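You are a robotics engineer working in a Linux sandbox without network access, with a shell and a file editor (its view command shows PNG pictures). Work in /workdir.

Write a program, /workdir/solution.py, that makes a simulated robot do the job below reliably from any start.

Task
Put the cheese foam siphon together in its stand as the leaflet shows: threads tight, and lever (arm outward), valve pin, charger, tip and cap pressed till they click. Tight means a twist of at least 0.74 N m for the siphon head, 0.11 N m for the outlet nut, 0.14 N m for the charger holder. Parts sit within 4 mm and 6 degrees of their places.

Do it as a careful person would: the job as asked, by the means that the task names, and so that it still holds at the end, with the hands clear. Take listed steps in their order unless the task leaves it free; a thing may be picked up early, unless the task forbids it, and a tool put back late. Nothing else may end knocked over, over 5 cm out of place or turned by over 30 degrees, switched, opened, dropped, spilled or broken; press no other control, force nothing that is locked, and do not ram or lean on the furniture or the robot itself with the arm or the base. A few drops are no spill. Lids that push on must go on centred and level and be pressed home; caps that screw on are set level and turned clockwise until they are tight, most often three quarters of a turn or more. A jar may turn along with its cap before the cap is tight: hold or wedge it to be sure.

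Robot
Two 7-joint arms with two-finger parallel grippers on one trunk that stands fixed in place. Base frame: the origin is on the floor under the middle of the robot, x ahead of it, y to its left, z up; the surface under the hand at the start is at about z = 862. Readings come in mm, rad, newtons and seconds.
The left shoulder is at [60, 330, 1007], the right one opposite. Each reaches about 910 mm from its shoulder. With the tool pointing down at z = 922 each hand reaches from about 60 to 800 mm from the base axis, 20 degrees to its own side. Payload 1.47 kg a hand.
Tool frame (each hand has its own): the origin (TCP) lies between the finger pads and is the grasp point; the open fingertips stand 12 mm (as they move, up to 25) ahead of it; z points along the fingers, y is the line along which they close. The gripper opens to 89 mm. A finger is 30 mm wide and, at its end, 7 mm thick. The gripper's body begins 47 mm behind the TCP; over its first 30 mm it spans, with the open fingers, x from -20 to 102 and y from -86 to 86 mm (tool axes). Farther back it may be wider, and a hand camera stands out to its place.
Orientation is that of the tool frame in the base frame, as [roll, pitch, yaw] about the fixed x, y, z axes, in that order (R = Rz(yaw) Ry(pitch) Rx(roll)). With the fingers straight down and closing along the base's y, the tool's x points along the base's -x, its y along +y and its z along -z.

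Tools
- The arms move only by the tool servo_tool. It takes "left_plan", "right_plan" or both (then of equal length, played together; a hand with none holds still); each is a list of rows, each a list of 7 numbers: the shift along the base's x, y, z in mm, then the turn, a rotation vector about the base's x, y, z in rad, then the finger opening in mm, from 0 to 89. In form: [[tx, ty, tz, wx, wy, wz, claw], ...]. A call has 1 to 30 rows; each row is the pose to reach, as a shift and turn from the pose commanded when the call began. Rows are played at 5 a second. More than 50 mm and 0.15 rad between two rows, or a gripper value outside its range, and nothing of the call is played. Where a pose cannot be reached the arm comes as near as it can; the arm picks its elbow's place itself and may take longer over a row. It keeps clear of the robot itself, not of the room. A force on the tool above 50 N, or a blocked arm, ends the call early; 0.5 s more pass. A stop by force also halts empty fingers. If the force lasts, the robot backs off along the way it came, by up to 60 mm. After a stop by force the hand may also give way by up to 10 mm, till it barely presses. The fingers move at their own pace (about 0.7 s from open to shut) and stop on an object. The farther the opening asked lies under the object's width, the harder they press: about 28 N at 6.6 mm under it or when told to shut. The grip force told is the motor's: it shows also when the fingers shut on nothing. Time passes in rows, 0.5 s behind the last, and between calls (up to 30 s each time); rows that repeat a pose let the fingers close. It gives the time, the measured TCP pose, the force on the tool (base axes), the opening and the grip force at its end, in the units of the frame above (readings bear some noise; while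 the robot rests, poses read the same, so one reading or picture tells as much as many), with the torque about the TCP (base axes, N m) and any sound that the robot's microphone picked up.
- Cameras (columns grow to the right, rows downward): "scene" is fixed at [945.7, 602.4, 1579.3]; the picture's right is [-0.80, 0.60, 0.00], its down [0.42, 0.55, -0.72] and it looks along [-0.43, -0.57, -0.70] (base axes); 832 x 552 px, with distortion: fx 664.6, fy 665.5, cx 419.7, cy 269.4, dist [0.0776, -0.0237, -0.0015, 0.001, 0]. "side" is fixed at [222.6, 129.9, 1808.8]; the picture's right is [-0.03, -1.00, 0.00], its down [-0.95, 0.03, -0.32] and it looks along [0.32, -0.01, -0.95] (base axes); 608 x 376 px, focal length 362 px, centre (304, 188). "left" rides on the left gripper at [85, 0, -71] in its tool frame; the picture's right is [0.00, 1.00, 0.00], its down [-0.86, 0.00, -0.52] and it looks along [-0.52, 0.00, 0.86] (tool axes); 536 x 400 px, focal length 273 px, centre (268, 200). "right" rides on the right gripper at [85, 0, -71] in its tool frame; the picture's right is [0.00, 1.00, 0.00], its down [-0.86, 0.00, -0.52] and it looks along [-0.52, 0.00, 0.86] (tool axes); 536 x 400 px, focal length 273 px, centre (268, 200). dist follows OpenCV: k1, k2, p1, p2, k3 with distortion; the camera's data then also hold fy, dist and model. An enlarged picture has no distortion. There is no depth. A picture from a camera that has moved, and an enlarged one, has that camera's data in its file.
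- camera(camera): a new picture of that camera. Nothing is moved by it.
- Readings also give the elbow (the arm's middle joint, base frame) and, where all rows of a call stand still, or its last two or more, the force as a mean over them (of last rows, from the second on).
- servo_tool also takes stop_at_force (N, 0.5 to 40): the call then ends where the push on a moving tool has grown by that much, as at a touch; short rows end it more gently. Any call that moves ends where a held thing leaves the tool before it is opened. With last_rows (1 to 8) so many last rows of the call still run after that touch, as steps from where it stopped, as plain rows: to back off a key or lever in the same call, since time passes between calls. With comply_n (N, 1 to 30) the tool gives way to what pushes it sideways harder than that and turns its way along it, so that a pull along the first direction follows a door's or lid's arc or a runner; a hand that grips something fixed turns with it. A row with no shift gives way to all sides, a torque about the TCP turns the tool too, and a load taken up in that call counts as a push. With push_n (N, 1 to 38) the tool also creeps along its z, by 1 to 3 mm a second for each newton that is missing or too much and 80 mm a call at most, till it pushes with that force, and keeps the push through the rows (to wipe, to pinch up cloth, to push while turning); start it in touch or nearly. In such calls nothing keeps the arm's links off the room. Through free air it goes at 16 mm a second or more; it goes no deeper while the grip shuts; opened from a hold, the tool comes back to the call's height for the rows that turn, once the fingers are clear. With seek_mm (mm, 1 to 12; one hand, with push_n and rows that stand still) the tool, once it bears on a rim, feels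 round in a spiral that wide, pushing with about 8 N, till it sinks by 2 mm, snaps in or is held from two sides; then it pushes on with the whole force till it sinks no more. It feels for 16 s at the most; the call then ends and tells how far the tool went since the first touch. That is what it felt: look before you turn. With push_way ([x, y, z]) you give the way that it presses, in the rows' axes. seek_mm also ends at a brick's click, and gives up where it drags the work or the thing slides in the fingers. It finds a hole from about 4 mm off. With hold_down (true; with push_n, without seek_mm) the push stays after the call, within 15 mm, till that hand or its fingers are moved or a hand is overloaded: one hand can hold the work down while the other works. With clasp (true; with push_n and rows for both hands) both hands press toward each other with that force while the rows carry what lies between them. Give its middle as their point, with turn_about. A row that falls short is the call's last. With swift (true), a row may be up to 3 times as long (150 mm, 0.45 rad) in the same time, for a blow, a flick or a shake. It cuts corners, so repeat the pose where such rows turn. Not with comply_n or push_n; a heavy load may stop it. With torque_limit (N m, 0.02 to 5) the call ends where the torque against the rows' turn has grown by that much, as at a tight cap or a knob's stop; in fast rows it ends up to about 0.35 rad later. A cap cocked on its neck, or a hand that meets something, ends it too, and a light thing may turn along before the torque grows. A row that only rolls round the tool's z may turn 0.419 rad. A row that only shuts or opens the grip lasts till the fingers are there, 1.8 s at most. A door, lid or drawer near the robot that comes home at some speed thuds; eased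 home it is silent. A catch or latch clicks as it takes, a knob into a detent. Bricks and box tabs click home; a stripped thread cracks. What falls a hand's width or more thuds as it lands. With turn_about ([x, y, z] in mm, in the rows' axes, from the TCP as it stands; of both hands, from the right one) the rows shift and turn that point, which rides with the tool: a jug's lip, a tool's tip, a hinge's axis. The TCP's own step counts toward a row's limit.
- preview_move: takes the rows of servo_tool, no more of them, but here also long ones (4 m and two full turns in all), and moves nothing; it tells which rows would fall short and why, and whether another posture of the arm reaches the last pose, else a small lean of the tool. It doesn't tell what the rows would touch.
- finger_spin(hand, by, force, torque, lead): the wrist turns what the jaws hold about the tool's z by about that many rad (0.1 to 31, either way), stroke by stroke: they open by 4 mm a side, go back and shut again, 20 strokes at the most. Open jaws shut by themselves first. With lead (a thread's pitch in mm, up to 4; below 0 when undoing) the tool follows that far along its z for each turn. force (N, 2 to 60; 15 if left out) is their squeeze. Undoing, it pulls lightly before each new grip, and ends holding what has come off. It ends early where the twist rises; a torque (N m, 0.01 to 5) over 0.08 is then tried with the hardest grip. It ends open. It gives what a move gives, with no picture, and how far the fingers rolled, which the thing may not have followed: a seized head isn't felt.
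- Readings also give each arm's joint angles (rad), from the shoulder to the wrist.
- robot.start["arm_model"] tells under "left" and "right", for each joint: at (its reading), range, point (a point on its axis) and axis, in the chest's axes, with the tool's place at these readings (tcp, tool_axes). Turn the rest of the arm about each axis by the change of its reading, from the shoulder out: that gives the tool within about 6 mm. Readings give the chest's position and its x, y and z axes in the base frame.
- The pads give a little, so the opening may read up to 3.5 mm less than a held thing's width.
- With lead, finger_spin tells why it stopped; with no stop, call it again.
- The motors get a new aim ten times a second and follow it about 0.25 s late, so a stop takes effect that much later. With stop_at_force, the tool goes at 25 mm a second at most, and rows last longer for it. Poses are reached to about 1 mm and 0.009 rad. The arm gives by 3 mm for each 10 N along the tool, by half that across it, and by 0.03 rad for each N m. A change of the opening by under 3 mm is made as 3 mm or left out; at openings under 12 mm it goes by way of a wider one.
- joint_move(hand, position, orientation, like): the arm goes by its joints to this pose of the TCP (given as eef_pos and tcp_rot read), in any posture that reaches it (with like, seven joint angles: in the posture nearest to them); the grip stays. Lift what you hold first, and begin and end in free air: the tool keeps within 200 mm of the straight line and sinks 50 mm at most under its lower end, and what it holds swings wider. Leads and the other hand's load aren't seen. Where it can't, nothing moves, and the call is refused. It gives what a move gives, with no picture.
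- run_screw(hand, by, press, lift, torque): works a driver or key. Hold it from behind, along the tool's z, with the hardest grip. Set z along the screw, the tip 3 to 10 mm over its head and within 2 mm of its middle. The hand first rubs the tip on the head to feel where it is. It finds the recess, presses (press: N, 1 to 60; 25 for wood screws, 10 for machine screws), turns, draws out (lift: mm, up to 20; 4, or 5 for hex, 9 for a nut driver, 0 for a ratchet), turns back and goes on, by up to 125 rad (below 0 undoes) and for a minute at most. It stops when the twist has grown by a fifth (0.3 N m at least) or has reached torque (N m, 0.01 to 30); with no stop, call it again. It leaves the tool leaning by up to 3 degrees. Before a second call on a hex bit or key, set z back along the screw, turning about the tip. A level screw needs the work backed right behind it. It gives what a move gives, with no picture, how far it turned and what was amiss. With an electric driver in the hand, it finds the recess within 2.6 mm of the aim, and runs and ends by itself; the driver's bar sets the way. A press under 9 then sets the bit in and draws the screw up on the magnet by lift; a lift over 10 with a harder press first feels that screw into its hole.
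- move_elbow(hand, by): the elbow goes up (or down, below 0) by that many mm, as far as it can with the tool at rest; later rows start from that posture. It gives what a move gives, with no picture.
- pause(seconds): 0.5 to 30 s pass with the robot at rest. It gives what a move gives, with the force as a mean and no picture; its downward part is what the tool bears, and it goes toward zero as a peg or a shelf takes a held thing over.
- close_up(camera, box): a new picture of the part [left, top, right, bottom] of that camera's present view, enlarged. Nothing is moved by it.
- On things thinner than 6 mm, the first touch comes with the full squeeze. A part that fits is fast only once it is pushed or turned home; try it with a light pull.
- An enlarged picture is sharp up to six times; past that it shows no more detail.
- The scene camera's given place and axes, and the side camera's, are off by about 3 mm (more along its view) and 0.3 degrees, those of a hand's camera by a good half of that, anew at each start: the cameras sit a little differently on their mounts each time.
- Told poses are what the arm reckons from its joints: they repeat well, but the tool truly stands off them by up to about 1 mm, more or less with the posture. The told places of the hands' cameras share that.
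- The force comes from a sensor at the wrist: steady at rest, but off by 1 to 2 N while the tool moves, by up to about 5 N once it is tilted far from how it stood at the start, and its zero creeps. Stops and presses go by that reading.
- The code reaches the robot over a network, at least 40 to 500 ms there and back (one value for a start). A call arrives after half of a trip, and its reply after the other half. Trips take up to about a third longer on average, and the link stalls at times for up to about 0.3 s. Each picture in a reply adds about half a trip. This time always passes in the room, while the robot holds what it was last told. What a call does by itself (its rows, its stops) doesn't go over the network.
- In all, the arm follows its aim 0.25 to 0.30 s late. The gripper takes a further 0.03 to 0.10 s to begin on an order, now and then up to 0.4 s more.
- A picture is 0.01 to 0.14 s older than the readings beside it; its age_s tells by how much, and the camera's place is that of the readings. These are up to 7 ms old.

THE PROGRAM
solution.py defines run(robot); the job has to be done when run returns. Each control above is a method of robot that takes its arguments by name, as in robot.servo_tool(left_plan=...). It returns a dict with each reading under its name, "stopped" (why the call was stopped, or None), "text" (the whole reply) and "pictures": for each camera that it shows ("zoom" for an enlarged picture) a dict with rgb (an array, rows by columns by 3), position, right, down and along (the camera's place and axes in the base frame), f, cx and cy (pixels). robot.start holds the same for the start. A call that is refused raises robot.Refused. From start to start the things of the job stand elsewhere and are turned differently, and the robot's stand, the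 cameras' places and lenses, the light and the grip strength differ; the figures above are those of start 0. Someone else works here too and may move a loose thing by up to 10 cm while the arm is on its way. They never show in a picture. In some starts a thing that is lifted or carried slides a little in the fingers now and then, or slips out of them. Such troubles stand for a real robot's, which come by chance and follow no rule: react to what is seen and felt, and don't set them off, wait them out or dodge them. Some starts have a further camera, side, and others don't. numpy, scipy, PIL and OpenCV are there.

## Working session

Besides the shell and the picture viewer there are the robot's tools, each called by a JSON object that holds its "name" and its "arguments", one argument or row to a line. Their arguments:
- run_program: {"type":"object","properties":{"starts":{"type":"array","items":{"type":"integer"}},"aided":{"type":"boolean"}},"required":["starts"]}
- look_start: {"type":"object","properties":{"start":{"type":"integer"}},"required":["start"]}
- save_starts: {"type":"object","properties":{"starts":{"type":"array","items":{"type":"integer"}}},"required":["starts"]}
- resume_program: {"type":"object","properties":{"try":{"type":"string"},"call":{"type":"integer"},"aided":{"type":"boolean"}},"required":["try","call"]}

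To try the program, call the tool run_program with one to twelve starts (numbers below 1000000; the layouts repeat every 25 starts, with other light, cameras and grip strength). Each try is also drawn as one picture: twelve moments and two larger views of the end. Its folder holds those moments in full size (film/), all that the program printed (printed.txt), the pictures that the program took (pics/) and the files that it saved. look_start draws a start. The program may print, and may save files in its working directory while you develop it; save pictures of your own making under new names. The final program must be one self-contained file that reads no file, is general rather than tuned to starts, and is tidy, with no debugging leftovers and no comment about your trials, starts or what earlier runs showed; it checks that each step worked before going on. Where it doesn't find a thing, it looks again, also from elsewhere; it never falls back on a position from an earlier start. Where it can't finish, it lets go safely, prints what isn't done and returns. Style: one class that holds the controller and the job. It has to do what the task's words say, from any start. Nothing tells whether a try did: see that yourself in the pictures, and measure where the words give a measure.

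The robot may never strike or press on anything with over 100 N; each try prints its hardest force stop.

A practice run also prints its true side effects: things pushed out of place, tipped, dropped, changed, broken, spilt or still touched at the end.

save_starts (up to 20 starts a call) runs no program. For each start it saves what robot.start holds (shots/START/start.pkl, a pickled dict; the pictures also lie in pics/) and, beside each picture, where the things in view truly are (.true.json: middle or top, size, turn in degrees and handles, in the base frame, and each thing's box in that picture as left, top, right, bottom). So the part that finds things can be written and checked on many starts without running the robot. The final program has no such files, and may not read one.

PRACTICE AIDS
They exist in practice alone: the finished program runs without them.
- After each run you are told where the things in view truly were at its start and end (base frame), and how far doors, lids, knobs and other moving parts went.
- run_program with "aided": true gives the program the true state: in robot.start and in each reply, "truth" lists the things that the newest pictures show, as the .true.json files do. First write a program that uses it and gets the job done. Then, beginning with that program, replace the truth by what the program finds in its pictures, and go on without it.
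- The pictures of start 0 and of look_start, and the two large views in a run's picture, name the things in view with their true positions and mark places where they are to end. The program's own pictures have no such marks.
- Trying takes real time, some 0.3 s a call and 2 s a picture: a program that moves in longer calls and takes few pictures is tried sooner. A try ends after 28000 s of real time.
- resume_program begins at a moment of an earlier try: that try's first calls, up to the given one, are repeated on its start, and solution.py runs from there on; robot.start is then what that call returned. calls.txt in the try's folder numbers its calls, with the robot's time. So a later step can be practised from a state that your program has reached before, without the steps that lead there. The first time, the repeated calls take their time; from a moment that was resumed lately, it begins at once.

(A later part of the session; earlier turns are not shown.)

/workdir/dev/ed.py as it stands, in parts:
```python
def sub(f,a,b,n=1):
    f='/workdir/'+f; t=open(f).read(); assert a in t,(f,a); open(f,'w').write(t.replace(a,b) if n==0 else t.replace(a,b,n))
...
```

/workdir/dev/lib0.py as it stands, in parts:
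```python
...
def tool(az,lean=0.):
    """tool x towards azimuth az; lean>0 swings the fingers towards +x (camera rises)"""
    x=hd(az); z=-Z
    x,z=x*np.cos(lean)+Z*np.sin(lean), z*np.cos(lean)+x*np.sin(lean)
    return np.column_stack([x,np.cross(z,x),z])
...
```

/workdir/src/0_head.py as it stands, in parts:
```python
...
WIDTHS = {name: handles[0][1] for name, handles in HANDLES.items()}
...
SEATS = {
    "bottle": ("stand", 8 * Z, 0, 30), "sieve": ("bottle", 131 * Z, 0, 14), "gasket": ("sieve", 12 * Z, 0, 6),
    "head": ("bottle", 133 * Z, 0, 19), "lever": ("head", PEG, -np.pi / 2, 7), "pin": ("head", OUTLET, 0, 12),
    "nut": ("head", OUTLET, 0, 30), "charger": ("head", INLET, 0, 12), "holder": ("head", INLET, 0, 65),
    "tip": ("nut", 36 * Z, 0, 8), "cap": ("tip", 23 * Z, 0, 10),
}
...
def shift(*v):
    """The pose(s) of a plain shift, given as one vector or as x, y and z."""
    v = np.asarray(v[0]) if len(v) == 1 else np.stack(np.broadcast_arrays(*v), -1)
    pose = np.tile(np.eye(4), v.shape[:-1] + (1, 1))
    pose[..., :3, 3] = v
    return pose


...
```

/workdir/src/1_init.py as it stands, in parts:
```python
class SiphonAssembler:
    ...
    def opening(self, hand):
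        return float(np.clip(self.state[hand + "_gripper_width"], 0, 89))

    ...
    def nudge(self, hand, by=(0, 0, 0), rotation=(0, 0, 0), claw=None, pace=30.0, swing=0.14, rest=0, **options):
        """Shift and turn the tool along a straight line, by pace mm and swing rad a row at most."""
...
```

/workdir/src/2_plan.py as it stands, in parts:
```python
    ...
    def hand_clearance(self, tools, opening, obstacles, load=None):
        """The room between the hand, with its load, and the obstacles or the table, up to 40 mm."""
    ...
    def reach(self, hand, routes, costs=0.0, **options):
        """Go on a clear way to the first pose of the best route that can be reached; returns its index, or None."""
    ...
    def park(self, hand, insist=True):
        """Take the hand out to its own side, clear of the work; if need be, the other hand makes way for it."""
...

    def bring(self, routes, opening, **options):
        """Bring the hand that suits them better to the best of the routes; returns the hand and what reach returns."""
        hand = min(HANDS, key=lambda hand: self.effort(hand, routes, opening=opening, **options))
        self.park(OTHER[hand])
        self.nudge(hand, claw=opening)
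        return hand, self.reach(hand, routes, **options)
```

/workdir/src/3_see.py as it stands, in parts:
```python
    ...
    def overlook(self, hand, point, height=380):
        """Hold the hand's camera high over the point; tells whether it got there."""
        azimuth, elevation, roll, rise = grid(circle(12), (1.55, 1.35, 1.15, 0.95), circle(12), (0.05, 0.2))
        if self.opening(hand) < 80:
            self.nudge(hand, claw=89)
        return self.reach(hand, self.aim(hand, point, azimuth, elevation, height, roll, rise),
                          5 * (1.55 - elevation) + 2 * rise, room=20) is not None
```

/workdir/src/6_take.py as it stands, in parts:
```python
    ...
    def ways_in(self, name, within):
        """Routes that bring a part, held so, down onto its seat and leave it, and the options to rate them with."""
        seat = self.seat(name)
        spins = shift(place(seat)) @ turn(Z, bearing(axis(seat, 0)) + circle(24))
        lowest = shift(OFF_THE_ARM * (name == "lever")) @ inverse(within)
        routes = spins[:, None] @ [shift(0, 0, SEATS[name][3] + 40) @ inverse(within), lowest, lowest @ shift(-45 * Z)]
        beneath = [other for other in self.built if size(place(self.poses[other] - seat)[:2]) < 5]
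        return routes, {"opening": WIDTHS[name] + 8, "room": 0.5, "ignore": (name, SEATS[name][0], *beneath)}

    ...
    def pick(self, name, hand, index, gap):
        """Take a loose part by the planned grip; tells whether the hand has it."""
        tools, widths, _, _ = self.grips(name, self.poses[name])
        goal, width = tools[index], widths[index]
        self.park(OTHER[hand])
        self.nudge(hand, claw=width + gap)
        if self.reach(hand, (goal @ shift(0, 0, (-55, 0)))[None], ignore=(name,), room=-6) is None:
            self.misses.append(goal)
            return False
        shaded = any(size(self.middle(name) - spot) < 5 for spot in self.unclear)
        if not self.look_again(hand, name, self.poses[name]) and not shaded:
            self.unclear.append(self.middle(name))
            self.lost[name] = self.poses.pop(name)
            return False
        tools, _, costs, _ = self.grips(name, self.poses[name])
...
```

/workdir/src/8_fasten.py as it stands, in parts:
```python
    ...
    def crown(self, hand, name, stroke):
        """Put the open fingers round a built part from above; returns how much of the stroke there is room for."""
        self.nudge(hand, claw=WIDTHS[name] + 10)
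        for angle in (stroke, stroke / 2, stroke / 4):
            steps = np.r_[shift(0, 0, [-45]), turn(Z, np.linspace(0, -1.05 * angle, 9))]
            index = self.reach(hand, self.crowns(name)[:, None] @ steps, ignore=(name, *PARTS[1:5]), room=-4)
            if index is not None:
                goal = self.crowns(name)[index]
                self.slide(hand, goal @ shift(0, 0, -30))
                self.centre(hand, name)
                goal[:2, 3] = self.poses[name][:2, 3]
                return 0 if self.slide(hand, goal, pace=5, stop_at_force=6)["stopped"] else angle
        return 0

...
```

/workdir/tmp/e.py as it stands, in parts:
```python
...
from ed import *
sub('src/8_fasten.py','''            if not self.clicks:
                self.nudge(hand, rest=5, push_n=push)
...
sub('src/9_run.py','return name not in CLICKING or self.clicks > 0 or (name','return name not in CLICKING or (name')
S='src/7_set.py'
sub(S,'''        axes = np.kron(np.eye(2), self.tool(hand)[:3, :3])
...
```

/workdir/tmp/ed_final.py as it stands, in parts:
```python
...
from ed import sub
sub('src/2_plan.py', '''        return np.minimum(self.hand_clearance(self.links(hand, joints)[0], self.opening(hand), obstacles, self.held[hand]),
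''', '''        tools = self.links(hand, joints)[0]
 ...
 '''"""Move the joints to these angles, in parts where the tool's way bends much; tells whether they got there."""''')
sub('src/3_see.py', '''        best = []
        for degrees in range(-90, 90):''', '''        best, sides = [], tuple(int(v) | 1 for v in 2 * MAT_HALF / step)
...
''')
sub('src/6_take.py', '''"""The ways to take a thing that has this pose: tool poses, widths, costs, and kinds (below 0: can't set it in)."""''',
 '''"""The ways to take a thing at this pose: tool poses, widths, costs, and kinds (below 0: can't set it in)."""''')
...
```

```bash
cd /workdir; cat src/5_find.py
```

```text
    # ------------------------------------------------------------------ finding things

    def tint(self, view, colour):
        """Per pixel: how much it looks like this colour (0 to 1)."""
        if colour not in view:
            ratio = cv2.GaussianBlur(view["rgb"].astype(np.float32), (0, 0), 0.9) / self.mat_colour[view["camera"]]
            usual, spread = np.float32(COLOURS[colour])
            off = (np.log(ratio + 0.08) @ SHADES.T - usual) / spread
            view[colour] = 1 / (1 + dot(off, off) ** 3)
        return view[colour]

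    def ridges(self, view, slack):
        """For eight directions: how clear an edge of that direction is within slack pixels."""
        if ("ridges", slack) not in view:
            slopes = self.slopes(view)
            steep = slopes[..., 0]
            crest = np.clip(3 * steep / cv2.dilate(steep, np.ones((3, 3))) - 2, 0, 1) * steep ** 2 / (steep ** 2 + 2)
            reach = cv2.getStructuringElement(cv2.MORPH_ELLIPSE, (2 * slack + 1,) * 2)
            view["ridges", slack] = np.stack([cv2.blur(cv2.dilate(
                crest * np.clip(2.5 * slopes[..., 1:] @ np.float32(way[:2]) - 1.2, 0, 1), reach), (3, 3))
                .astype(np.float16) for way in heading(circle(8))])
        return view["ridges", slack]

    def sketch(self, name, pose, eye):
        """A few points of a thing as seen from about there: on its edges (with tangents), faces and around it."""
        middle, reach = self.extent(name)
        way = carry(inverse(pose), eye) - middle
        key = name, tuple(np.round(5 * unit(way))), round(2 * np.log(size(way)))
        if key not in self.cache:
            points, tangents, normals, weights = self.outline(name, pose, eye)
            frames, lengths, _, colours = self.skin(name)
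            facing = dot(frames[:, 2], unit(middle + way - frames[:, 0]))
            faces = np.flatnonzero((colours != "") & (facing > np.where(colours == "mirror", 0.8, 0.35)))
            faces = faces[evenly(lengths[faces] * facing[faces], 90)]
            faces = faces[~self.hidden(frames[faces, 0] + 0.3 * frames[faces, 2], middle + way, {name: np.eye(4)})]
            edges, faces = evenly(weights, 60), faces[::1 + len(faces) // 40]
            rays = unit(points[edges] - middle - way)
            aside = unit(np.cross(rays, tangents[edges]))
            around = points[edges] + aside * np.sign(dot(aside, normals[edges]))[:, None] * (2.5 + reach / 20)
            around = around[~self.hidden(around + 2 * reach * rays, middle + way, {name: np.eye(4)})]
            self.cache[key] = points[edges], tangents[edges], frames[faces, 0], colours[faces], around
        return self.cache[key]

    def likeness(self, view, name, pose, offsets):
        """How well the view's colours suit the thing at the pose, shifted by each of the offsets (0 to 1)."""
        _, _, faces, colours, _ = self.sketch(name, pose, place(view["pose"]))
        pixels = self.project(view, carry(pose, faces) + offsets[:, None])
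        return sum((self.sample(self.tint(view, colour), pixels[:, colours == colour]).sum(1)
                    for colour in set(colours)), np.zeros(len(offsets))) / max(len(faces), 1)

    def rests(self, name, odd=False):
        """The ways in which a thing usually lies on a level top, or all the other ways."""
        if name == "leaflet":
            return turn(Z, bearing(axis(self.mat, 0)) + np.arange(-0.36, 0.37, 0.04)) @ turn(Y, LEAFLET_LEAN)
        if name == "lever":
            roll, pitch = grid(circle(12), (-1, -0.5, 0, 0.5, 1)) if odd else ([np.pi / 2, -np.pi / 2], 0.09)
            tilts = turn(Y, pitch) @ turn(X, roll)
        elif odd:
            tilts = turn(Y, np.array([0, 0.12, 0.38, 0.5, 0.62, 1]) * np.pi)
        else:
            tilts = turn(Y, [0 if name in STANDING else np.pi / 2])
        found = []
        for tilt in tilts:
            level = shift(-carry(tilt, self.extent(name)[0])) @ tilt
            level[2, 3] -= self.bottom(name, level)
            round_about = abs(tilt[2, 2]) > 0.999 and name not in ("head", "lever", "block")
            found += list(turn(Z, circle(1 if round_about else 48 if name == "block" else 24)) @ level)
        return found

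    def guesses(self, view, name, near=None, odd=False, off_mat=False):
        """Rough poses of a thing that suit the view, best first; near is a point and a distance."""
        middle, reach = self.extent(name)
        eye, step = place(view["pose"]), np.clip(reach / 8, 2, 5)
        spots = self.mat_spots(step, 130)
        x, y, _ = carry(inverse(self.mat), spots).T
        if near:
            wanted = size((spots - near[0])[:, :2]) < near[1]
        elif name == "leaflet":
            wanted = x > MAT_HALF[0] - 20
        else:
            wanted = ((self.mat_margin(spots) < -8) == off_mat) & (x > -MAT_HALF[0] - 8)
        rests = self.rests(name, odd)
        scale = view["focal"] / (eye[2] - MAT_Z)
        own = np.max([self.tint(view, colour) for colour in set(self.skin(name)[3]) - {""}], 0)
        middles = spots + carry(rests[len(rests) // 2], middle)
        pixels = np.round(self.project(view, middles)).astype(int)
        wanted &= ((pixels >= 0) & (pixels < own.shape[::-1])).all(1)
        wanted[wanted] = cv2.blur(own, (int(1.2 * min(reach, 70) * scale) | 1,) * 2).T[tuple(pixels[wanted].T)] > 0.1
        wanted[wanted] = ~self.hidden(middles[wanted] + 4 * Z, eye, {n: p for n, p in self.poses.items() if n != name})
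        spots, cells = spots[wanted], (x // 90 * 100 + y // 90)[wanted]
        ridges = self.ridges(view, int(np.clip(round(0.6 * step * scale), 1, 8)))
        found = []
        for cell, rest in itertools.product(set(cells), rests):
            centre = spots[cells == cell].mean(0)
            pose, offsets = shift(centre) @ rest, spots[cells == cell] - centre
            colour = self.likeness(view, name, pose, offsets)
            offsets, colour = offsets[colour > 0.3], colour[colour > 0.3]
            if not len(offsets):
                continue
            points, tangents, _, _, around = self.sketch(name, pose, eye)
            alike = self.sample(own, self.project(view, carry(pose, around) + offsets[:, None])).mean(1)
            along = self.project(view, carry(pose, points + tangents)) - self.project(view, carry(pose, points))
            ways = np.round((bearing(along) + np.pi / 2) * 8 / np.pi).astype(int) % 8
            pixels = np.round(self.project(view, carry(pose, points) + offsets[:, None])).astype(int)
            inside = np.clip(pixels, 0, np.array(ridges.shape[:0:-1]) - 1)
            edges = np.where((pixels == inside).all(-1), ridges[ways, inside[..., 1], inside[..., 0]], 0.2)
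            scores = edges.mean(1) * colour * (1 - (0.4 if odd else 0.8) * alike)
            found += [(scores[i], offsets[i], pose) for i in np.argsort(-scores)[:4]]
        found.sort(key=lambda guess: -guess[0])
        return [(score, shift(offset) @ pose) for score, offset, pose in found[:400] if score > 0.08]

    def bunches(self, name, guesses):
        """The guesses sorted by place: for each place its best score and a few clearly different poses."""
        bunches = []
        for score, pose in guesses:
            apart = [size(self.middle(name, pose) - self.middle(name, poses[0])) for _, poses in bunches]
            if min(apart, default=np.inf) > 0.5 * self.extent(name)[1] + 4:
                bunches.append((score, [pose]))
                continue
            poses = bunches[np.argmin(apart)][1]
            if all(size(twist(pose, other)) > 0.4 or size(place(pose) - place(other)) > 9 for other in poses[:12]):
                poses.append(pose)
        return bunches

    def judge(self, view, name, pose):
        """Fit a loose thing to the view from a rough pose; the sighting's worth counts edges and colours."""
        ray = unit(self.middle(name, pose) - place(view["pose"]))
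        tilt = 0.015 if abs(pose[2, 2]) > 0.999 or name == "leaflet" else 0.12
        spread = np.diag([2.5, 2.5, 2.5, tilt, tilt, min(4 / self.extent(name)[1], 0.14)])
        spread[:3, :3] += 3 * np.outer(ray, ray)
        sighting = self.sight(view, {name: pose}, spread)
        colour = 1 if name == "bottle" else self.likeness(view, name, sighting["pose"], np.zeros((1, 3)))[0]
        edges = sighting["score"] / (0.55 if name in FAINT else 0.72) * min(sighting["shown"] / 0.6, 1)
        return dict(sighting, edges=edges, worth=edges * min(colour / 0.7, 1), view=view)

    def settled(self, name, pose, eye):
        """The pose, laid level and onto the table, the mat or the block where it is nearly so."""
        up = pose[2, :3]
        rests = [(-0.135, np.sign(up[1]), -0.045)] if name == "lever" else [up * Z, up * (X + Y)]
        for rest in unit(np.array(rests)):
            if rest @ up > 0.988:
                pose = displaced(pose, self.extent(name)[0], np.r_[0, 0, 0, np.cross(pose[:3, :3] @ rest, Z)])
        ray, points = self.middle(name, pose) - eye, carry(pose, self.skin(name)[0][:, 0])
        ground = np.maximum(self.floor(self.middle(name, pose)), self.block_top(points, 4) * (name in PARTS[1:]))
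        gap = (points[:, 2] - ground).min()
        way = Z + 8 * unit(ray)[2] * unit(ray)
        return shift(-gap * way / way[2]) @ pose if gap < 1 + size(ray) / 70 and name != "leaflet" else pose

    def clashes(self, name, pose):
        """Whether a thing at this pose would lie partly inside another one."""
        own = self.balls_at(name, pose)[::3]
        others = [self.balls_at(*thing) for thing in self.poses.items() if thing[0] not in (name, "leaflet")]
        return any(np.mean((size(own[:, None, :3] - balls[:, :3]) < balls[:, 3]).any(1)) > 0.2 for balls in others)

    def note(self, sighting, needed):
        """Keep the pose of a sighted thing if the sighting is worth that much; returns it if so."""
        if sighting["worth"] < needed:
            return None
        name = sighting["name"]
        pose = self.settled(name, sighting["pose"], place(sighting["view"]["pose"]))
        if self.clashes(name, pose):
            return None
        self.poses[name] = pose
        return sighting

    def close_look(self, camera, name, pose):
        return self.shoot(camera, self.middle(name, pose), self.extent(name)[1] + 12)

    def best_fit(self, view, name, poses):
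        best = max((self.judge(view, name, pose) for pose in poses), key=WORTH)
        return max(best, self.judge(view, name, best["pose"]), key=WORTH)

    def find(self, name, views, tried=(), **where):
        """Search the views for a thing, but not at spots tried twice; returns the best sighting of it, enlarged."""
        leads = [(score, view["camera"], poses) for view in views
                 for score, poses in self.bunches(name, self.guesses(view, name, **where))
                 if sum(size(self.middle(name, poses[0]) - spot) < 20 for spot in tried) < 2]
        best = {"name": name, "worth": 0.0}
        for _, camera, poses in sorted(leads, key=lambda lead: -lead[0])[:6]:
            if best["worth"] < SURE:
                view = self.close_look(camera, name, poses[0])
                best = max(best, self.best_fit(view, name, poses[:12 if where.get("odd") else 5]), key=WORTH)
        return best

    def look_again(self, hand, name, pose):
        """Fit a thing anew from where the hand is, there or (if it was known) near by; returns the sighting or None."""
        view = self.close_look(hand, name, pose)
        best = self.best_fit(view, name, [pose])
        best["worth"] = max(best["worth"], best["edges"] - 0.15)
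        if best["worth"] < SURE and name in PARTS[1:]:
            guesses = self.guesses(view, name, (self.middle(name, pose), 14), odd=True)
            for _, poses in self.bunches(name, guesses)[:2]:
                best = max(best, self.best_fit(view, name, poses[:12]), key=WORTH)
        if best["worth"] >= LIKELY or name not in self.poses:
            return self.note(best, LIKELY)
        across = np.cross(self.middle(name, best["pose"]) - self.middle(name), axis(view["pose"]))
        stayed = size(across) < 4 and size(twist(pose, best["pose"])) < 0.2
        return (stayed and self.note(best, POSSIBLE)
                or self.note(self.find(name, [self.scan(hand)], near=(place(pose), 160)), LIKELY))

    def examine(self, name, pose):
        """Look from near at what may be the thing; tells whether it is."""
        point = self.middle(name, pose)
        hand = min(self.free_hands(), key=lambda hand: size(self.shoulder[hand] - point))
        self.park(OTHER[hand])
        return self.overlook(hand, point, 200 + 1.5 * self.extent(name)[1]) and self.look_again(hand, name, pose)

    def free_hands(self):
        return [hand for hand in HANDS if not self.held[hand]]

    def survey(self, along, across, height):
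        """Views of the mat by the free hands from these places."""
        views = []
        for hand in self.free_hands()[:2 if across else 1]:
            point = carry(self.mat, np.array([along, across * np.sign(self.shoulder[hand][1]), 0]))
            if not views and size((place(self.tool(OTHER[hand])) - point)[:2]) < 250:
                self.park(OTHER[hand])
            if self.overlook(hand, point, height):
                views.append(self.scan(hand))
        return views

    def track_down(self, name, views, usual, tried, thorough):
        """Look from near at what may be the thing, lying as usual or not, and keep what is most like it."""
        doubts = [usual]
        for odd, off_mat in ((False, True), (True, False), (True, True))[:2 + thorough]:
            if name in PARTS[1:] and max(map(WORTH, doubts)) < 1:
                doubts.append(self.find(name, views, tried, odd=odd, off_mat=off_mat))

        def merit(sighting):
            return sighting["worth"] - 0.2 * (self.mat_margin(self.middle(name, sighting["pose"])) < -8)

        seen = []
        for doubt in sorted((doubt for doubt in doubts if doubt["worth"] > LIKELY / 2), key=merit, reverse=True):
            if max(map(merit, seen), default=0) < SURE:
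                tried.append(self.middle(name, doubt["pose"]))
                seen += filter(None, [self.examine(name, doubt["pose"])])
                self.poses.pop(name, None)
        if seen:
            self.note(max(seen, key=merit), LIKELY)

    def hunt(self, names, ruled_out=()):
        """Look over the mat from one place after another till these things are found; tells whether they are."""
        for name in names:
            self.poses.pop(name, None)
        tried = {name: 2 * list(ruled_out) for name in names}
        for overlook in OVERLOOKS:
            views, usual = self.survey(*overlook), {}
            for name in names:
                if name not in self.poses:
                    usual[name] = self.find(name, views, tried[name])
                    self.note(usual[name], SURE if len(names) > 1 else np.inf)
            for name in names:
                if name not in self.poses:
                    self.track_down(name, views, usual[name], tried[name], overlook != OVERLOOKS[0])
            if all(name in self.poses for name in names):
                return True
        return False

    def look_elsewhere(self, name):
        """See whether something else has been mistaken for a part that can't be taken; tells whether it has."""
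        pose = self.poses[name]
        found = self.hunt([name], [self.middle(name)])
        self.poses.setdefault(name, pose)
        return found

    def locate(self, name):
        """Tells whether a thing's place is known, after looking for it if need be."""
        if name in self.lost and name not in self.poses:
            self.examine(name, self.lost[name])
        self.lost.pop(name, None)
        if name not in self.poses and not self.hunt([name]):
            return False
        if self.at_block(name):
            for thing in ("block", name):
                self.examine(thing, self.poses[thing])
        return True

    def at_block(self, name):
        """Whether a part lies on the drying block or so near that a finger hardly fits between."""
        return name != "stand" and self.block_top(self.balls_at(name, self.poses[name])[:, :3], -20).any()

    def find_leaflet(self):
        """Find the leaflet behind the mat, so as to keep clear of it."""
        point = carry(self.mat, np.array([MAT_HALF[0] + 110, 0, 110]))
        aside, elevation, roll = grid((-0.3, -0.15, 0, 0.15, 0.3), (0.6, 0.75, 0.9), (0, np.pi))
        for hand in HANDS:
            tools = self.aim(hand, point, bearing(-axis(self.mat, 0)) + aside, elevation, 450, roll, 0.15 + 0 * roll)
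            self.park(OTHER[hand])
            if (self.reach(hand, tools, 3 * abs(aside), room=20) is not None
                    and self.note(self.find("leaflet", [self.scan(hand)]), LIKELY)):
                return

    def calibrate(self, hand):
        """See the stand with the hand turned in several ways, to learn how the camera sits on its mount."""
        azimuth, elevation, roll = grid(circle(12), (0.9, 1.15, 1.4), circle(12))
        rows, values = [np.c_[np.eye(3) / 4, np.zeros((3, 3))], 2 * np.eye(6)[5:]], [np.zeros(3), [2 * MAT_Z]]
        tools = []
        for _ in range(4):
            choices = self.aim(hand, self.middle("stand"), azimuth, elevation, 215, roll, 0.12 + 0 * roll)
            alike = sum((np.exp(np.sum(choices[:, :3, :3] * tool[:3, :3], (1, 2)) - 1) for tool in tools), 0 * roll)
            before = place(self.poses["stand"])
            sighting = (self.reach(hand, choices, alike, room=20) is not None
                        and self.look_again(hand, "stand", self.poses["stand"]))
            if not sighting:
                break
            if tools and size(place(self.poses["stand"]) - before) > 15:
                self.calibrate(hand)
                return
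            tools.append(self.tool(hand))
            rows.append(np.c_[-tools[-1][:3, :3], np.eye(3)])
            values.append(place(sighting["pose"]))
        if tools:
            solution = np.linalg.lstsq(np.vstack(rows), np.concatenate(values), rcond=None)[0]
            self.mount_error[hand] = self.mount_error[hand] + solution[:3]
            self.poses["stand"] = shift(solution[3:])
```

```bash
cd /workdir
cat > dev/probe.py <<'EOF'
def run(robot):
    s=robot.start
    for h in ('left','right'):
        print(h,'q',list(s[h+'_joint angles']),'pos',list(s[h+'_eef_pos']),'rot',list(s[h+'_tcp_rot']),'w',s[h+'_gripper_width'],'F',list(s[h+'_contact_force']))
    print('stopped',s.get('stopped'),[l[:200] for l in s.get('text','').split('\n') if not l.startswith(('chest','left_','right_','left joints','right joints'))])
    r=robot.camera(camera='scene')
    for t in r.get('truth') or []:
        if t['name'].split()[-1] in ('stand','bottle','head','lever','nut','charger'): print(t['name'],t['centre'],t['yaw'],t['tilt'])
EOF
cp dev/probe.py solution.py
```

```text
(no output)
```

{"name": "resume_program", "arguments": {
  "try": "036_start221",
  "call": 536,
  "aided": true
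}}

```text
start 221: the program ran to its end; ended at 876 s after 1 calls; force stops 0; side effects: siphon nut is still touched; picture: runs/037_start221/film.png
truly, at the start (base frame, mm): siphon stand middle [507.0, -14.0, 881.0], turned -98.0 degrees; siphon bottle middle [656.0, -68.0, 934.0], turned -100.0 degrees; neck sieve middle [728.0, 47.0, 871.0], turned -36.0 degrees; head gasket middle [700.0, 145.0, 867.0], turned 167.0 degrees; siphon head middle [584.0, 156.0, 884.0], turned -94.0 degrees; siphon lever middle [277.0, -214.0, 868.0], turned 178.0 degrees; brass valve pin middle [362.0, 33.0, 866.0], turned -134.0 degrees; outlet nut middle [351.0, -49.0, 873.0], turned 61.0 degrees; gas charger middle [354.0, -260.0, 876.0], turned 129.0 degrees; charger holder middle [549.0, -169.0, 875.0], turned 129.0 degrees; foam tip middle [381.0, -134.0, 871.0], turned 149.0 degrees; tip cap middle [486.0, 133.0, 871.0], turned -1.0 degrees; small drying block middle [438.0, -235.0, 878.0], turned -142.0 degrees
truly, at the end (base frame, mm): siphon stand middle [484.0, -32.0, 881.0], turned -95.0 degrees; siphon bottle middle [485.0, -32.0, 943.0], turned -51.0 degrees; neck sieve middle [485.0, -32.0, 1010.0], turned -17.0 degrees; head gasket middle [485.0, -31.0, 1018.0], turned 155.0 degrees; siphon head middle [485.0, -32.0, 1025.0], turned 77.0 degrees; siphon lever middle [517.0, -42.0, 1031.0], turned 78.0 degrees; brass valve pin middle [481.0, -48.0, 1050.0], turned 124.0 degrees; outlet nut middle [481.0, -48.0, 1057.0], turned 172.0 degrees; gas charger middle [488.0, -17.0, 1074.0], turned -96.0 degrees; charger holder middle [549.0, -169.0, 875.0], turned 129.0 degrees; foam tip middle [381.0, -134.0, 871.0], turned 149.0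 degrees; tip cap middle [486.0, 133.0, 871.0], turned -1.0 degrees; small drying block middle [438.0, -235.0, 878.0], turned -142.0 degrees; leaflet middle [759.0, -284.0, 983.0], turned -134.0 degrees
left q [-0.503, -0.805, 0.0, 2.339, 0.003, 1.107, -0.005] pos [366.8, 497.7, 1157.5] rot [3.141, -0.499, 0.497] w 88.8 F [-0.4, -0.2, -0.1]
right q [0.124, -0.052, -0.075, 2.512, 1.911, 1.573, -2.496] pos [473.4, -77.8, 1079.6] rot [0.028, -1.353, -1.82] w 20.9 F [0.9, 0.1, -0.1]
stopped None ['clock: 875.9']
siphon stand [484.0, -32.0, 881.0] -95.0 0
siphon bottle [485.0, -32.0, 943.0] -51.0 0
siphon head [485.0, -32.0, 1025.0] 77.0 0
siphon lever [517.0, -42.0, 1031.0] 79.0 0
outlet nut [481.0, -48.0, 1057.0] 172.0 0
gas charger [488.0, -17.0, 1074.0] -96.0 1
```

{"name": "resume_program", "arguments": {
  "try": "036_start221",
  "call": 538,
  "aided": true
}}

```text
start 221: the program ran to its end; ended at 880 s after 1 calls; force stops 0; side effects: siphon gasket on the floor; siphon lever on the floor; siphon valve on the floor; siphon nut on the floor; siphon charger on the floor; picture: runs/038_start221/film.png
truly, at the start (base frame, mm): siphon stand middle [507.0, -14.0, 881.0], turned -98.0 degrees; siphon bottle middle [656.0, -68.0, 934.0], turned -100.0 degrees; neck sieve middle [728.0, 47.0, 871.0], turned -36.0 degrees; head gasket middle [700.0, 145.0, 867.0], turned 167.0 degrees; siphon head middle [584.0, 156.0, 884.0], turned -94.0 degrees; siphon lever middle [277.0, -214.0, 868.0], turned 178.0 degrees; brass valve pin middle [362.0, 33.0, 866.0], turned -134.0 degrees; outlet nut middle [351.0, -49.0, 873.0], turned 61.0 degrees; gas charger middle [354.0, -260.0, 876.0], turned 129.0 degrees; charger holder middle [549.0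, -169.0, 875.0], turned 129.0 degrees; foam tip middle [381.0, -134.0, 871.0], turned 149.0 degrees; tip cap middle [486.0, 133.0, 871.0], turned -1.0 degrees; small drying block middle [438.0, -235.0, 878.0], turned -142.0 degrees
truly, at the end (base frame, mm): siphon stand middle [484.0, -32.0, 881.0], turned -95.0 degrees; siphon bottle middle [162.0, 339.0, 30.0], turned -144.0 degrees; siphon head middle [114.0, 406.0, 30.0], turned -145.0 degrees; siphon lever middle [88.0, 394.0, 12.0], turned -145.0 degrees; outlet nut middle [102.0, 437.0, 15.0], turned 36.0 degrees; gas charger middle [368.0, 954.0, 9.0], turned 38.0 degrees; charger holder middle [549.0, -169.0, 875.0], turned 129.0 degrees; foam tip middle [381.0, -134.0, 871.0], turned 149.0 degrees; tip cap middle [486.0, 133.0, 871.0], turned -1.0 degrees; small drying block middle [438.0, -235.0, 878.0], turned -142.0 degrees
left q [-0.503, -0.805, 0.0, 2.339, 0.003, 1.107, -0.005] pos [366.7, 497.8, 1157.5] rot [3.141, -0.499, 0.497] w 88.8 F [-0.6, 0.0, 0.1]
right q [0.34, 0.171, 0.112, 1.44, 0.592, 1.742, -2.091] pos [423.1, 1.3, 1140.1] rot [2.979, -0.625, 2.637] w 0.0 F [-0.3, 0.2, 0.2]
stopped None ['clock: 879.5', 'heard: thud']
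siphon stand [484.0, -32.0, 881.0] -95.0 0
siphon bottle [162.0, 339.0, 30.0] -144.0 90
siphon head [114.0, 406.0, 30.0] -145.0 90
siphon lever [88.0, 394.0, 12.0] -145.0 90
outlet nut [102.0, 437.0, 15.0] 35.0 90
gas charger [354.0, 944.0, 9.0] -142.0 90
```

```bash
cd /workdir
cat dev/ed.py; grep -n "claw=" src/*.py
python3 - <<'EOF'
import sys; sys.path.insert(0,'dev')
from ed import sub
sub('src/2_plan.py','''    def bring(self, routes, opening, **options):''','''    def set_jaws(self, hand, opening):
        """Bring the empty fingers to this opening, where nothing is in their way; tells whether they got there."""
        before, tools, obstacles = self.opening(hand), self.tool(hand)[None], self.obstacles(hand)
        if self.claw[hand] == opening and abs(before - opening) < 2:
            return True
        gaps = [self.hand_clearance(tools, step, obstacles)[0] for step in np.linspace(before, opening, 9)]
        for crowded in (min(gaps) < min(gaps[0] - 1, 8), True):
            if crowded:
                self.park(hand)
            self.nudge(hand, claw=opening)
            if self.opening(hand) < opening + 5:
                return True
            self.nudge(hand, claw=before)
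        return False

    def bring(self, routes, opening, **options):''')
sub('src/2_plan.py','''        self.nudge(hand, claw=opening)
        return hand, self.reach(hand, routes, **options)''','''        return hand, self.reach(hand, routes, **options) if self.set_jaws(hand, opening) else None''')
sub('src/3_see.py','''        if self.opening(hand) < 80:
            self.nudge(hand, claw=89)
''','''        self.set_jaws(hand, 89)
''')
sub('src/7_set.py','''        if self.opening(hand) < 80:
            self.nudge(hand, claw=89)
''','''        self.set_jaws(hand, 89)
''')
sub('src/6_take.py','''        self.nudge(hand, claw=width + gap)
        if self.reach(hand, (goal @ shift(0, 0, (-55, 0)))[None], ignore=(name,), room=-6) is None:''','''        if (not self.set_jaws(hand, min(width + gap, 89))
                or self.reach(hand, (goal @ shift(0, 0, (-55, 0)))[None], ignore=(name,), room=-6) is None):''')
sub('src/6_take.py','''        return routes, {"opening": WIDTHS[name] + 8, "room": 0.5, "ignore": (name, SEATS[name][0], *beneath)}''','''        return routes, {"opening": WIDTHS[name] + 8, "room": 0.5, "ignore": (name, SEATS[name][0], *beneath),
                        "grasp": (name, 0)}''')
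sub('src/8_fasten.py','''        self.nudge(hand, claw=89)
        index = self.reach(hand, routes, **options)''','''        self.set_jaws(hand, 89)
        index = self.reach(hand, routes, **options)''')
sub('src/8_fasten.py','''        self.nudge(hand, claw=WIDTHS[name] + 10)
        for angle in''','''        if not self.set_jaws(hand, WIDTHS[name] + 10):
            return 0
        for angle in''')
EOF
dev/mk; cat dev/dryall; cat dev/dry.py | head -120; cat tmp/dry_v4.txt | cut -c1-220
```

```text
def sub(f,a,b,n=1):
    f='/workdir/'+f; t=open(f).read(); assert a in t,(f,a); open(f,'w').write(t.replace(a,b) if n==0 else t.replace(a,b,n))
def cut(f,start,end,new):
    f='/workdir/'+f; t=open(f).read(); i=t.index(start); j=t.index(end,i+1) if end else len(t); open(f,'w').write(t[:i]+new+t[j:])
src/1_init.py:52:    def nudge(self, hand, by=(0, 0, 0), rotation=(0, 0, 0), claw=None, pace=30.0, swing=0.14, rest=0, **options):
src/2_plan.py:306:        self.nudge(hand, claw=opening)
src/3_see.py:122:            self.nudge(hand, claw=89)
src/6_take.py:131:        self.nudge(hand, claw=width + gap)
src/6_take.py:148:            self.nudge(hand, claw=SQUASHED.get(name, 0))
src/6_take.py:151:            self.nudge(hand, claw=width + gap)
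src/6_take.py:167:            self.nudge(hand, claw=self.gripped[hand] + 8)
src/6_take.py:180:            self.nudge(hand, claw=width + 6)
src/6_take.py:182:        self.nudge(hand, claw=width + 11)
src/7_set.py:85:            self.nudge(hand, claw=89)
src/8_fasten.py:17:        self.nudge(hand, claw=89)
src/8_fasten.py:22:        self.nudge(hand, claw=0)
src/8_fasten.py:32:        self.nudge(hand, claw=WIDTHS[name] + 10)
src/8_fasten.py:65:            self.nudge(hand, claw=0)
src/8_fasten.py:73:            self.nudge(hand, claw=gap)
src/8_fasten.py:107:            self.nudge(hand, claw=0)
src/8_fasten.py:109:            self.nudge(hand, claw=gap)
src/8_fasten.py:148:                self.nudge(hand, claw=0)
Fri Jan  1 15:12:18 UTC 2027
#!/bin/bash
cd /workdir; dev/mk >/dev/null; export OMP_NUM_THREADS=1 OPENBLAS_NUM_THREADS=1
echo "$@" | xargs -n1 -P2 python3 dev/dry.py > tmp/dry.txt 2>&1
grep -v '^The ' tmp/dry.txt | sed 's/| [a-z]* [lr][012]\.[0-9]\/[-0-9]* /./g' | cut -c1-420
"""kinematic dry run of the planning on true poses"""
import sys; sys.path.insert(0,'/workdir/dev')
from off import *
from t_plan import truth
class Dry(SiphonAssembler):
    def __init__(s,n):
        super().__init__(FakeRobot(n)); s.T={k:truth_pose(k,t) for k,t in truth(n).items()}; s.out=[]; s.calls=0; s.n=n
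        if os.path.exists('/workdir/tmp/poses%d.pkl'%n): s.T.update(pickle.load(open('/workdir/tmp/poses%d.pkl'%n,'rb')))
    def setq(s,h,q):
        t=s.links(h,q)[0]; s.state[h+'_joint angles']=list(q); s.state[h+'_eef_pos']=list(place(t)); s.state[h+'_tcp_rot']=angles(t)
    def command(s,c,**k):
        s.calls+=1
        if c=='joint_move': s.setq(k['hand'],np.array(k['like']))
        elif c=='servo_tool':
            h='left' if 'left_plan' in k else 'right'; t0=s.tool(h); q=s.joints(h)
            for row in k[h+'_plan'][::-1][::3][::-1]:
                goal=displaced(t0,np.zeros(3),np.array(row[:6]))
                for _ in range(8):
                    tools=s.links(h,q+np.r_[np.zeros((1,7)),1e-4*np.eye(7)])[0]
                    m=np.c_[(place(goal)-place(tools))/150,Rotation.from_matrix(goal[:3,:3]@tools[:,:3,:3].swapaxes(1,2)).as_rotvec()]
                    if size(m[0])<1e-4: break
                    J=(m[0]-m[1:])/1e-4; q=np.clip(q+J@np.linalg.solve(J.T@J+1e-3*np.eye(6),m[0]),*s.limits[h].T)
            s.setq(h,q); f=sys._getframe(2)
            while f.f_code.co_name in('slide','steer'): f=f.f_back
            if size(place(s.tool(h)-goal))>2: s.out.append('SHORT(%s %.0f)'%(f.f_code.co_name,size(place(s.tool(h)-goal))))
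            w=row[6]; g=0
            if f.f_code.co_name=='pick' and w in(0,28): w=SQUASHED.get(f.f_locals['name'],f.f_locals['width']); g=28
            elif f.f_code.co_name=='steady' and w==0: w=61; g=28
            elif s.held[h] : w=s.opening(h); g=28
            s.state[h+'_gripper_width']=w; s.state[h+'_grasp_force']=g
            s.clicks+='push_n' in k; s.state[h+'_contact_force']=[0,0,k.get('push_n',0)]
        return {'stopped':None,'text':''}
    def find_mat(s,v): s.mat=pickle.load(open('/workdir/tmp/mats.pkl','rb'))[s.n]; return True
    def find_leaflet(s): s.poses['leaflet']=s.T.get('leaflet',s.mat@shift(237,0,-12)@turn(Y,.52))
    def hunt(s,names):
        for k in [k for k in names if k in s.T]: s.poses[k]=s.settled(k,s.T[k],place(s.T[k])+380*Z)
        return True
    def look_again(s,h,name,*a): return {'pose':s.poses[name]}
    def shoot(s,h,*a): return {'pose':s.tool(h)@s.mount[h]}
    def measure(s,name,pose,spread,views):
        if len(views)<2+(name not in s.built): s.out.append('VIEWS%d'%len(views))
        return pose,np.ones(2)
    def fit_turn(s,*a): return True
    def reach(s,hand,routes,costs=0.0,**o):
        r=super().reach(hand,routes,costs,**o)
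        if r is None:
            k=s.rank(hand,routes,costs,**o); ob=s.obstacles(hand); f=sys._getframe(1).f_code.co_name
            s.out.append('<%s %s n%d c%s>'%(f,hand[0],len(k),s.clearance(hand,np.array([s.joints(hand)]+[q[2] for q in k[:1]]),ob).round()))
            d={k:v for k,v in s.__dict__.items() if k not in('robot','cache','lenses')}
            pickle.dump((d,hand,routes,costs,o),open('/workdir/tmp/fail%d_%s.pkl'%(s.n,f),'wb'))
        return r
    def centre(s,*a): return True
    def likeness(s,*a): return [1]
    def sight(s,v,g,sp): return {'score':-size(twist(g['lever'],s.seat('lever'))) if 'lever' in g else 1}
    def read_turn(s,*a): return True
    def wind(s,h,name,stroke):
        if stroke!=STROKE: s.out.append('STROKE%.1f'%stroke)
        return True
    def plan_pick(s,name,onward):
        r=super().plan_pick(name,onward)
        if sys._getframe(1).f_code.co_name not in('put_down','in_the_way'):
            k=abs(s.grips(name,s.poses[name])[3][r[2]])-1 if r[1] else 57
            s.out.append('%s%s %s%.1f/%d%s'%('| ' if onward==s.ways_in else '~',name[:3],(r[1] or '-')[0],r[0],(k%120//5-11)*15+1000*(k//120),'' if r[3]==16 else '!'))
        return r
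for m in 'move_stand point_lever pick put_down line_up steady crown press screw turn_siphon make_room'.split():
    def w(s,*a,m=m):
        r=getattr(SiphonAssembler,m)(s,*a)
        if not r: s.out.append('FAIL-'+m)
        if m=='pick' and a[0]=='stand': s.out.append(str(s.site[:2].round()))
        return r
    setattr(Dry,m,w)
if __name__=='__main__':
    for n in map(int,sys.argv[1:]):
        s=Dry(n); t=time.time()
        try: s.run()
        except Exception: traceback.print_exc(-1,file=sys.stdout)
        print(n,' '.join(s.out),'calls',s.calls,'%.0fs'%(time.time()-t),flush=True)
The lever is pressed home, with a click.
The pin is pressed home, with a click.
The charger is pressed home, with a click.
The tip is pressed home, with a click.
The cap is pressed home, with a click.
1 [491. -41.] ....| lev r4.2/-75 ......calls 461 92s
The lever is pressed home, with a click.
The pin is pressed home, with a click.
The charger is pressed home, with a click.
The tip is pressed home, with a click.
The cap is pressed home, with a click.
0 ...........calls 445 95s
The lever is pressed home, with a click.
The pin is pressed home, with a click.
The charger is pressed home, with a click.
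The tip is pressed home, with a click.
The cap is pressed home, with a click.
2 [518. -85.] ......| nut r3.5/-90 | cha -inf/0! ~cha r1.7/910 ....calls 496 81s
The lever is pressed home, with a click.
The pin is pressed home, with a click.
The charger is pressed home, with a click.
The tip is pressed home, with a click.
The cap is pressed home, with a click.
3 ....| lev r3.8/-75 ......calls 449 112s
The lever is pressed home, with a click.
The pin is pressed home, with a click.
The charger is pressed home, with a click.
The tip is pressed home, with a click.
The cap is pressed home, with a click.
4 ~pin l3.2/90 ...........calls 459 103s
The lever is pressed home, with a click.
The pin is pressed home, with a click.
The charger is pressed home, with a click.
The tip is pressed home, with a click.
The cap is pressed home, with a click.
5 [480. -24.] ....| lev -inf/0! ~lev r4.2/5090 | lev l3.0/90 ......calls 487 101s
The lever is pressed home, with a click.
The pin is pressed home, with a click.
Traceback (most recent call last):
  File "/workdir/dev/soldev.py", line 1219, in look_elsewhere
    found = self.hunt([name], [self.middle(name)])
TypeError: Dry.hunt() takes 2 positional arguments but 3 were given
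6 ....| lev r3.9/90 ..| cha -inf/0! ~cha -inf/0! FAIL-make_room | cha -inf/0! ~cha -inf/0! FAIL-make_room | cha -inf/0! ~cha -inf/0! FAIL-make_room | cha -inf/0! ~cha -inf/0! FAIL-make_room | cha -inf/0! calls 290 96s
The lever is pressed home, with a click.
The pin is pressed home, with a click.
The charger is pressed home, with a click.
The tip is pressed home, with a click.
The cap is pressed home, with a click.
7 ....| lev r5.5/-75! ......calls 455 79s
The lever is pressed home, with a click.
The pin is pressed home, with a click.
The charger is pressed home, with a click.
The tip is pressed home, with a click.
The cap is pressed home, with a click.
8 ~cap r1.6/0 [504.  60.] ....| lev -inf/0! ~lev l5.2/2910 .......calls 506 90s
The lever is pressed home, with a click.
The pin is pressed home, with a click.
The charger is pressed home, with a click.
The tip is pressed home, with a click.
The cap is pressed home, with a click.
9 ~nut r2.2/90 [513. -77.] ....| lev r3.7/-90 ....| tip r4.9/-90 .calls 481 97s
The lever is pressed home, with a click.
The pin is pressed home, with a click.
The charger is pressed home, with a click.
The tip is pressed home, with a click.
The cap is pressed home, with a click.
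10 .....| pin -inf/0! ~pin r2.1/-90 ......calls 472 82s
The lever is pressed home, with a click.
The pin is pressed home, with a click.
The charger is pressed home, with a click.
The tip is pressed home, with a click.
The cap is pressed home, with a click.
11 ~bot l2.0/60 ~hol r2.7/1090 [510. -68.] ....| lev r3.1/-90 ......calls 501 110s
The lever is pressed home, with a click.
The pin is pressed home, with a click.
The charger is pressed home, with a click.
The tip is pressed home, with a click.
The cap is pressed home, with a click.
12 ...........calls 465 92s
The lever is pressed home, with a click.
The pin is pressed home, with a click.
The charger is pressed home, with a click.
The tip is pressed home, with a click.
The cap is pressed home, with a click.
13 ...........calls 439 77s
The lever is pressed home, with a click.
The pin is pressed home, with a click.
The charger is pressed home, with a click.
The tip is pressed home, with a click.
The cap is pressed home, with a click.
14 [475. -26.] ....| lev -inf/0! ~lev r3.4/4895 ...| cha l4.1/-90 ...calls 494 99s
The lever is pressed home, with a click.
The pin is pressed home, with a click.
The charger is pressed home, with a click.
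The tip is pressed home, with a click.
The cap is pressed home, with a click.
15 ~gas r1.3/0 ~nut r2.0/-90 [504.  70.] ...........calls 495 110s
The lever is pressed home, with a click.
The pin is pressed home, with a click.
The charger is pressed home, with a click.
The tip is pressed home, with a click.
The cap is pressed home, with a click.
16 ~hea r2.4/-15 [544. 142.] .......| cha r3.3/-105 .| tip l3.4/90 .calls 501 87s
The lever is pressed home, with a click.
The pin is pressed home, with a click.
The charger is pressed home, with a click.
The tip is pressed home, with a click.
The cap is pressed home, with a click.
17 ~hol r1.8/90 ~tip r2.0/-90 ~cap r2.2/0 [445. -75.] ....| lev -inf/0! ~lev l7.2/4895 .......calls 525 105s
The lever is pressed home, with a click.
The pin is pressed home, with a click.
The charger is pressed home, with a click.
The tip is pressed home, with a click.
The cap is pressed home, with a click.
18 ~cap r1.3/0 [468.  12.] ....| lev -inf/0! ~lev l5.6/4895 .....| tip r6.2/90 ~tip r1.9/-90 ..calls 520 112s
The lever is pressed home, with a click.
The pin is pressed home, with a click.
The charger is pressed home, with a click.
The tip is pressed home, with a click.
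The cap is pressed home, with a click.
19 ...........calls 460 90s
The lever is pressed home, with a click.
The pin is pressed home, with a click.
The charger is pressed home, with a click.
The tip is pressed home, with a click.
The cap is pressed home, with a click.
20 ~cha r1.9/90 [497. -47.] ....| lev r3.1/-90 ......calls 514 113s
The lever is pressed home, with a click.
The pin is pressed home, with a click.
The charger is pressed home, with a click.
The tip is pressed home, with a click.
The cap is pressed home, with a click.
21 [486. -33.] ....| lev l4.8/90 ......calls 490 105s
The lever is pressed home, with a click.
The pin is pressed home, with a click.
The charger is pressed home, with a click.
The tip is pressed home, with a click.
The cap is pressed home, with a click.
22 ....| lev r6.5/-90 ~lev r2.4/-90 .....| tip r7.3/90 ~tip r1.6/-90 ..calls 491 97s
The lever is pressed home, with a click.
The pin is pressed home, with a click.
The charger is pressed home, with a click.
The tip is pressed home, with a click.
The cap is pressed home, with a click.
23 ....| lev r3.0/75 ..| cha l5.3/-105! ...calls 474 86s
The lever is pressed home, with a click.
The pin is pressed home, with a click.
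The charger is pressed home, with a click.
The tip is pressed home, with a click.
The cap is pressed home, with a click.
24 ~lev r6.4/4090 .....| pin -inf/0! ~pin l2.3/-90 ....| tip l3.2/90 .calls 475 110s
```

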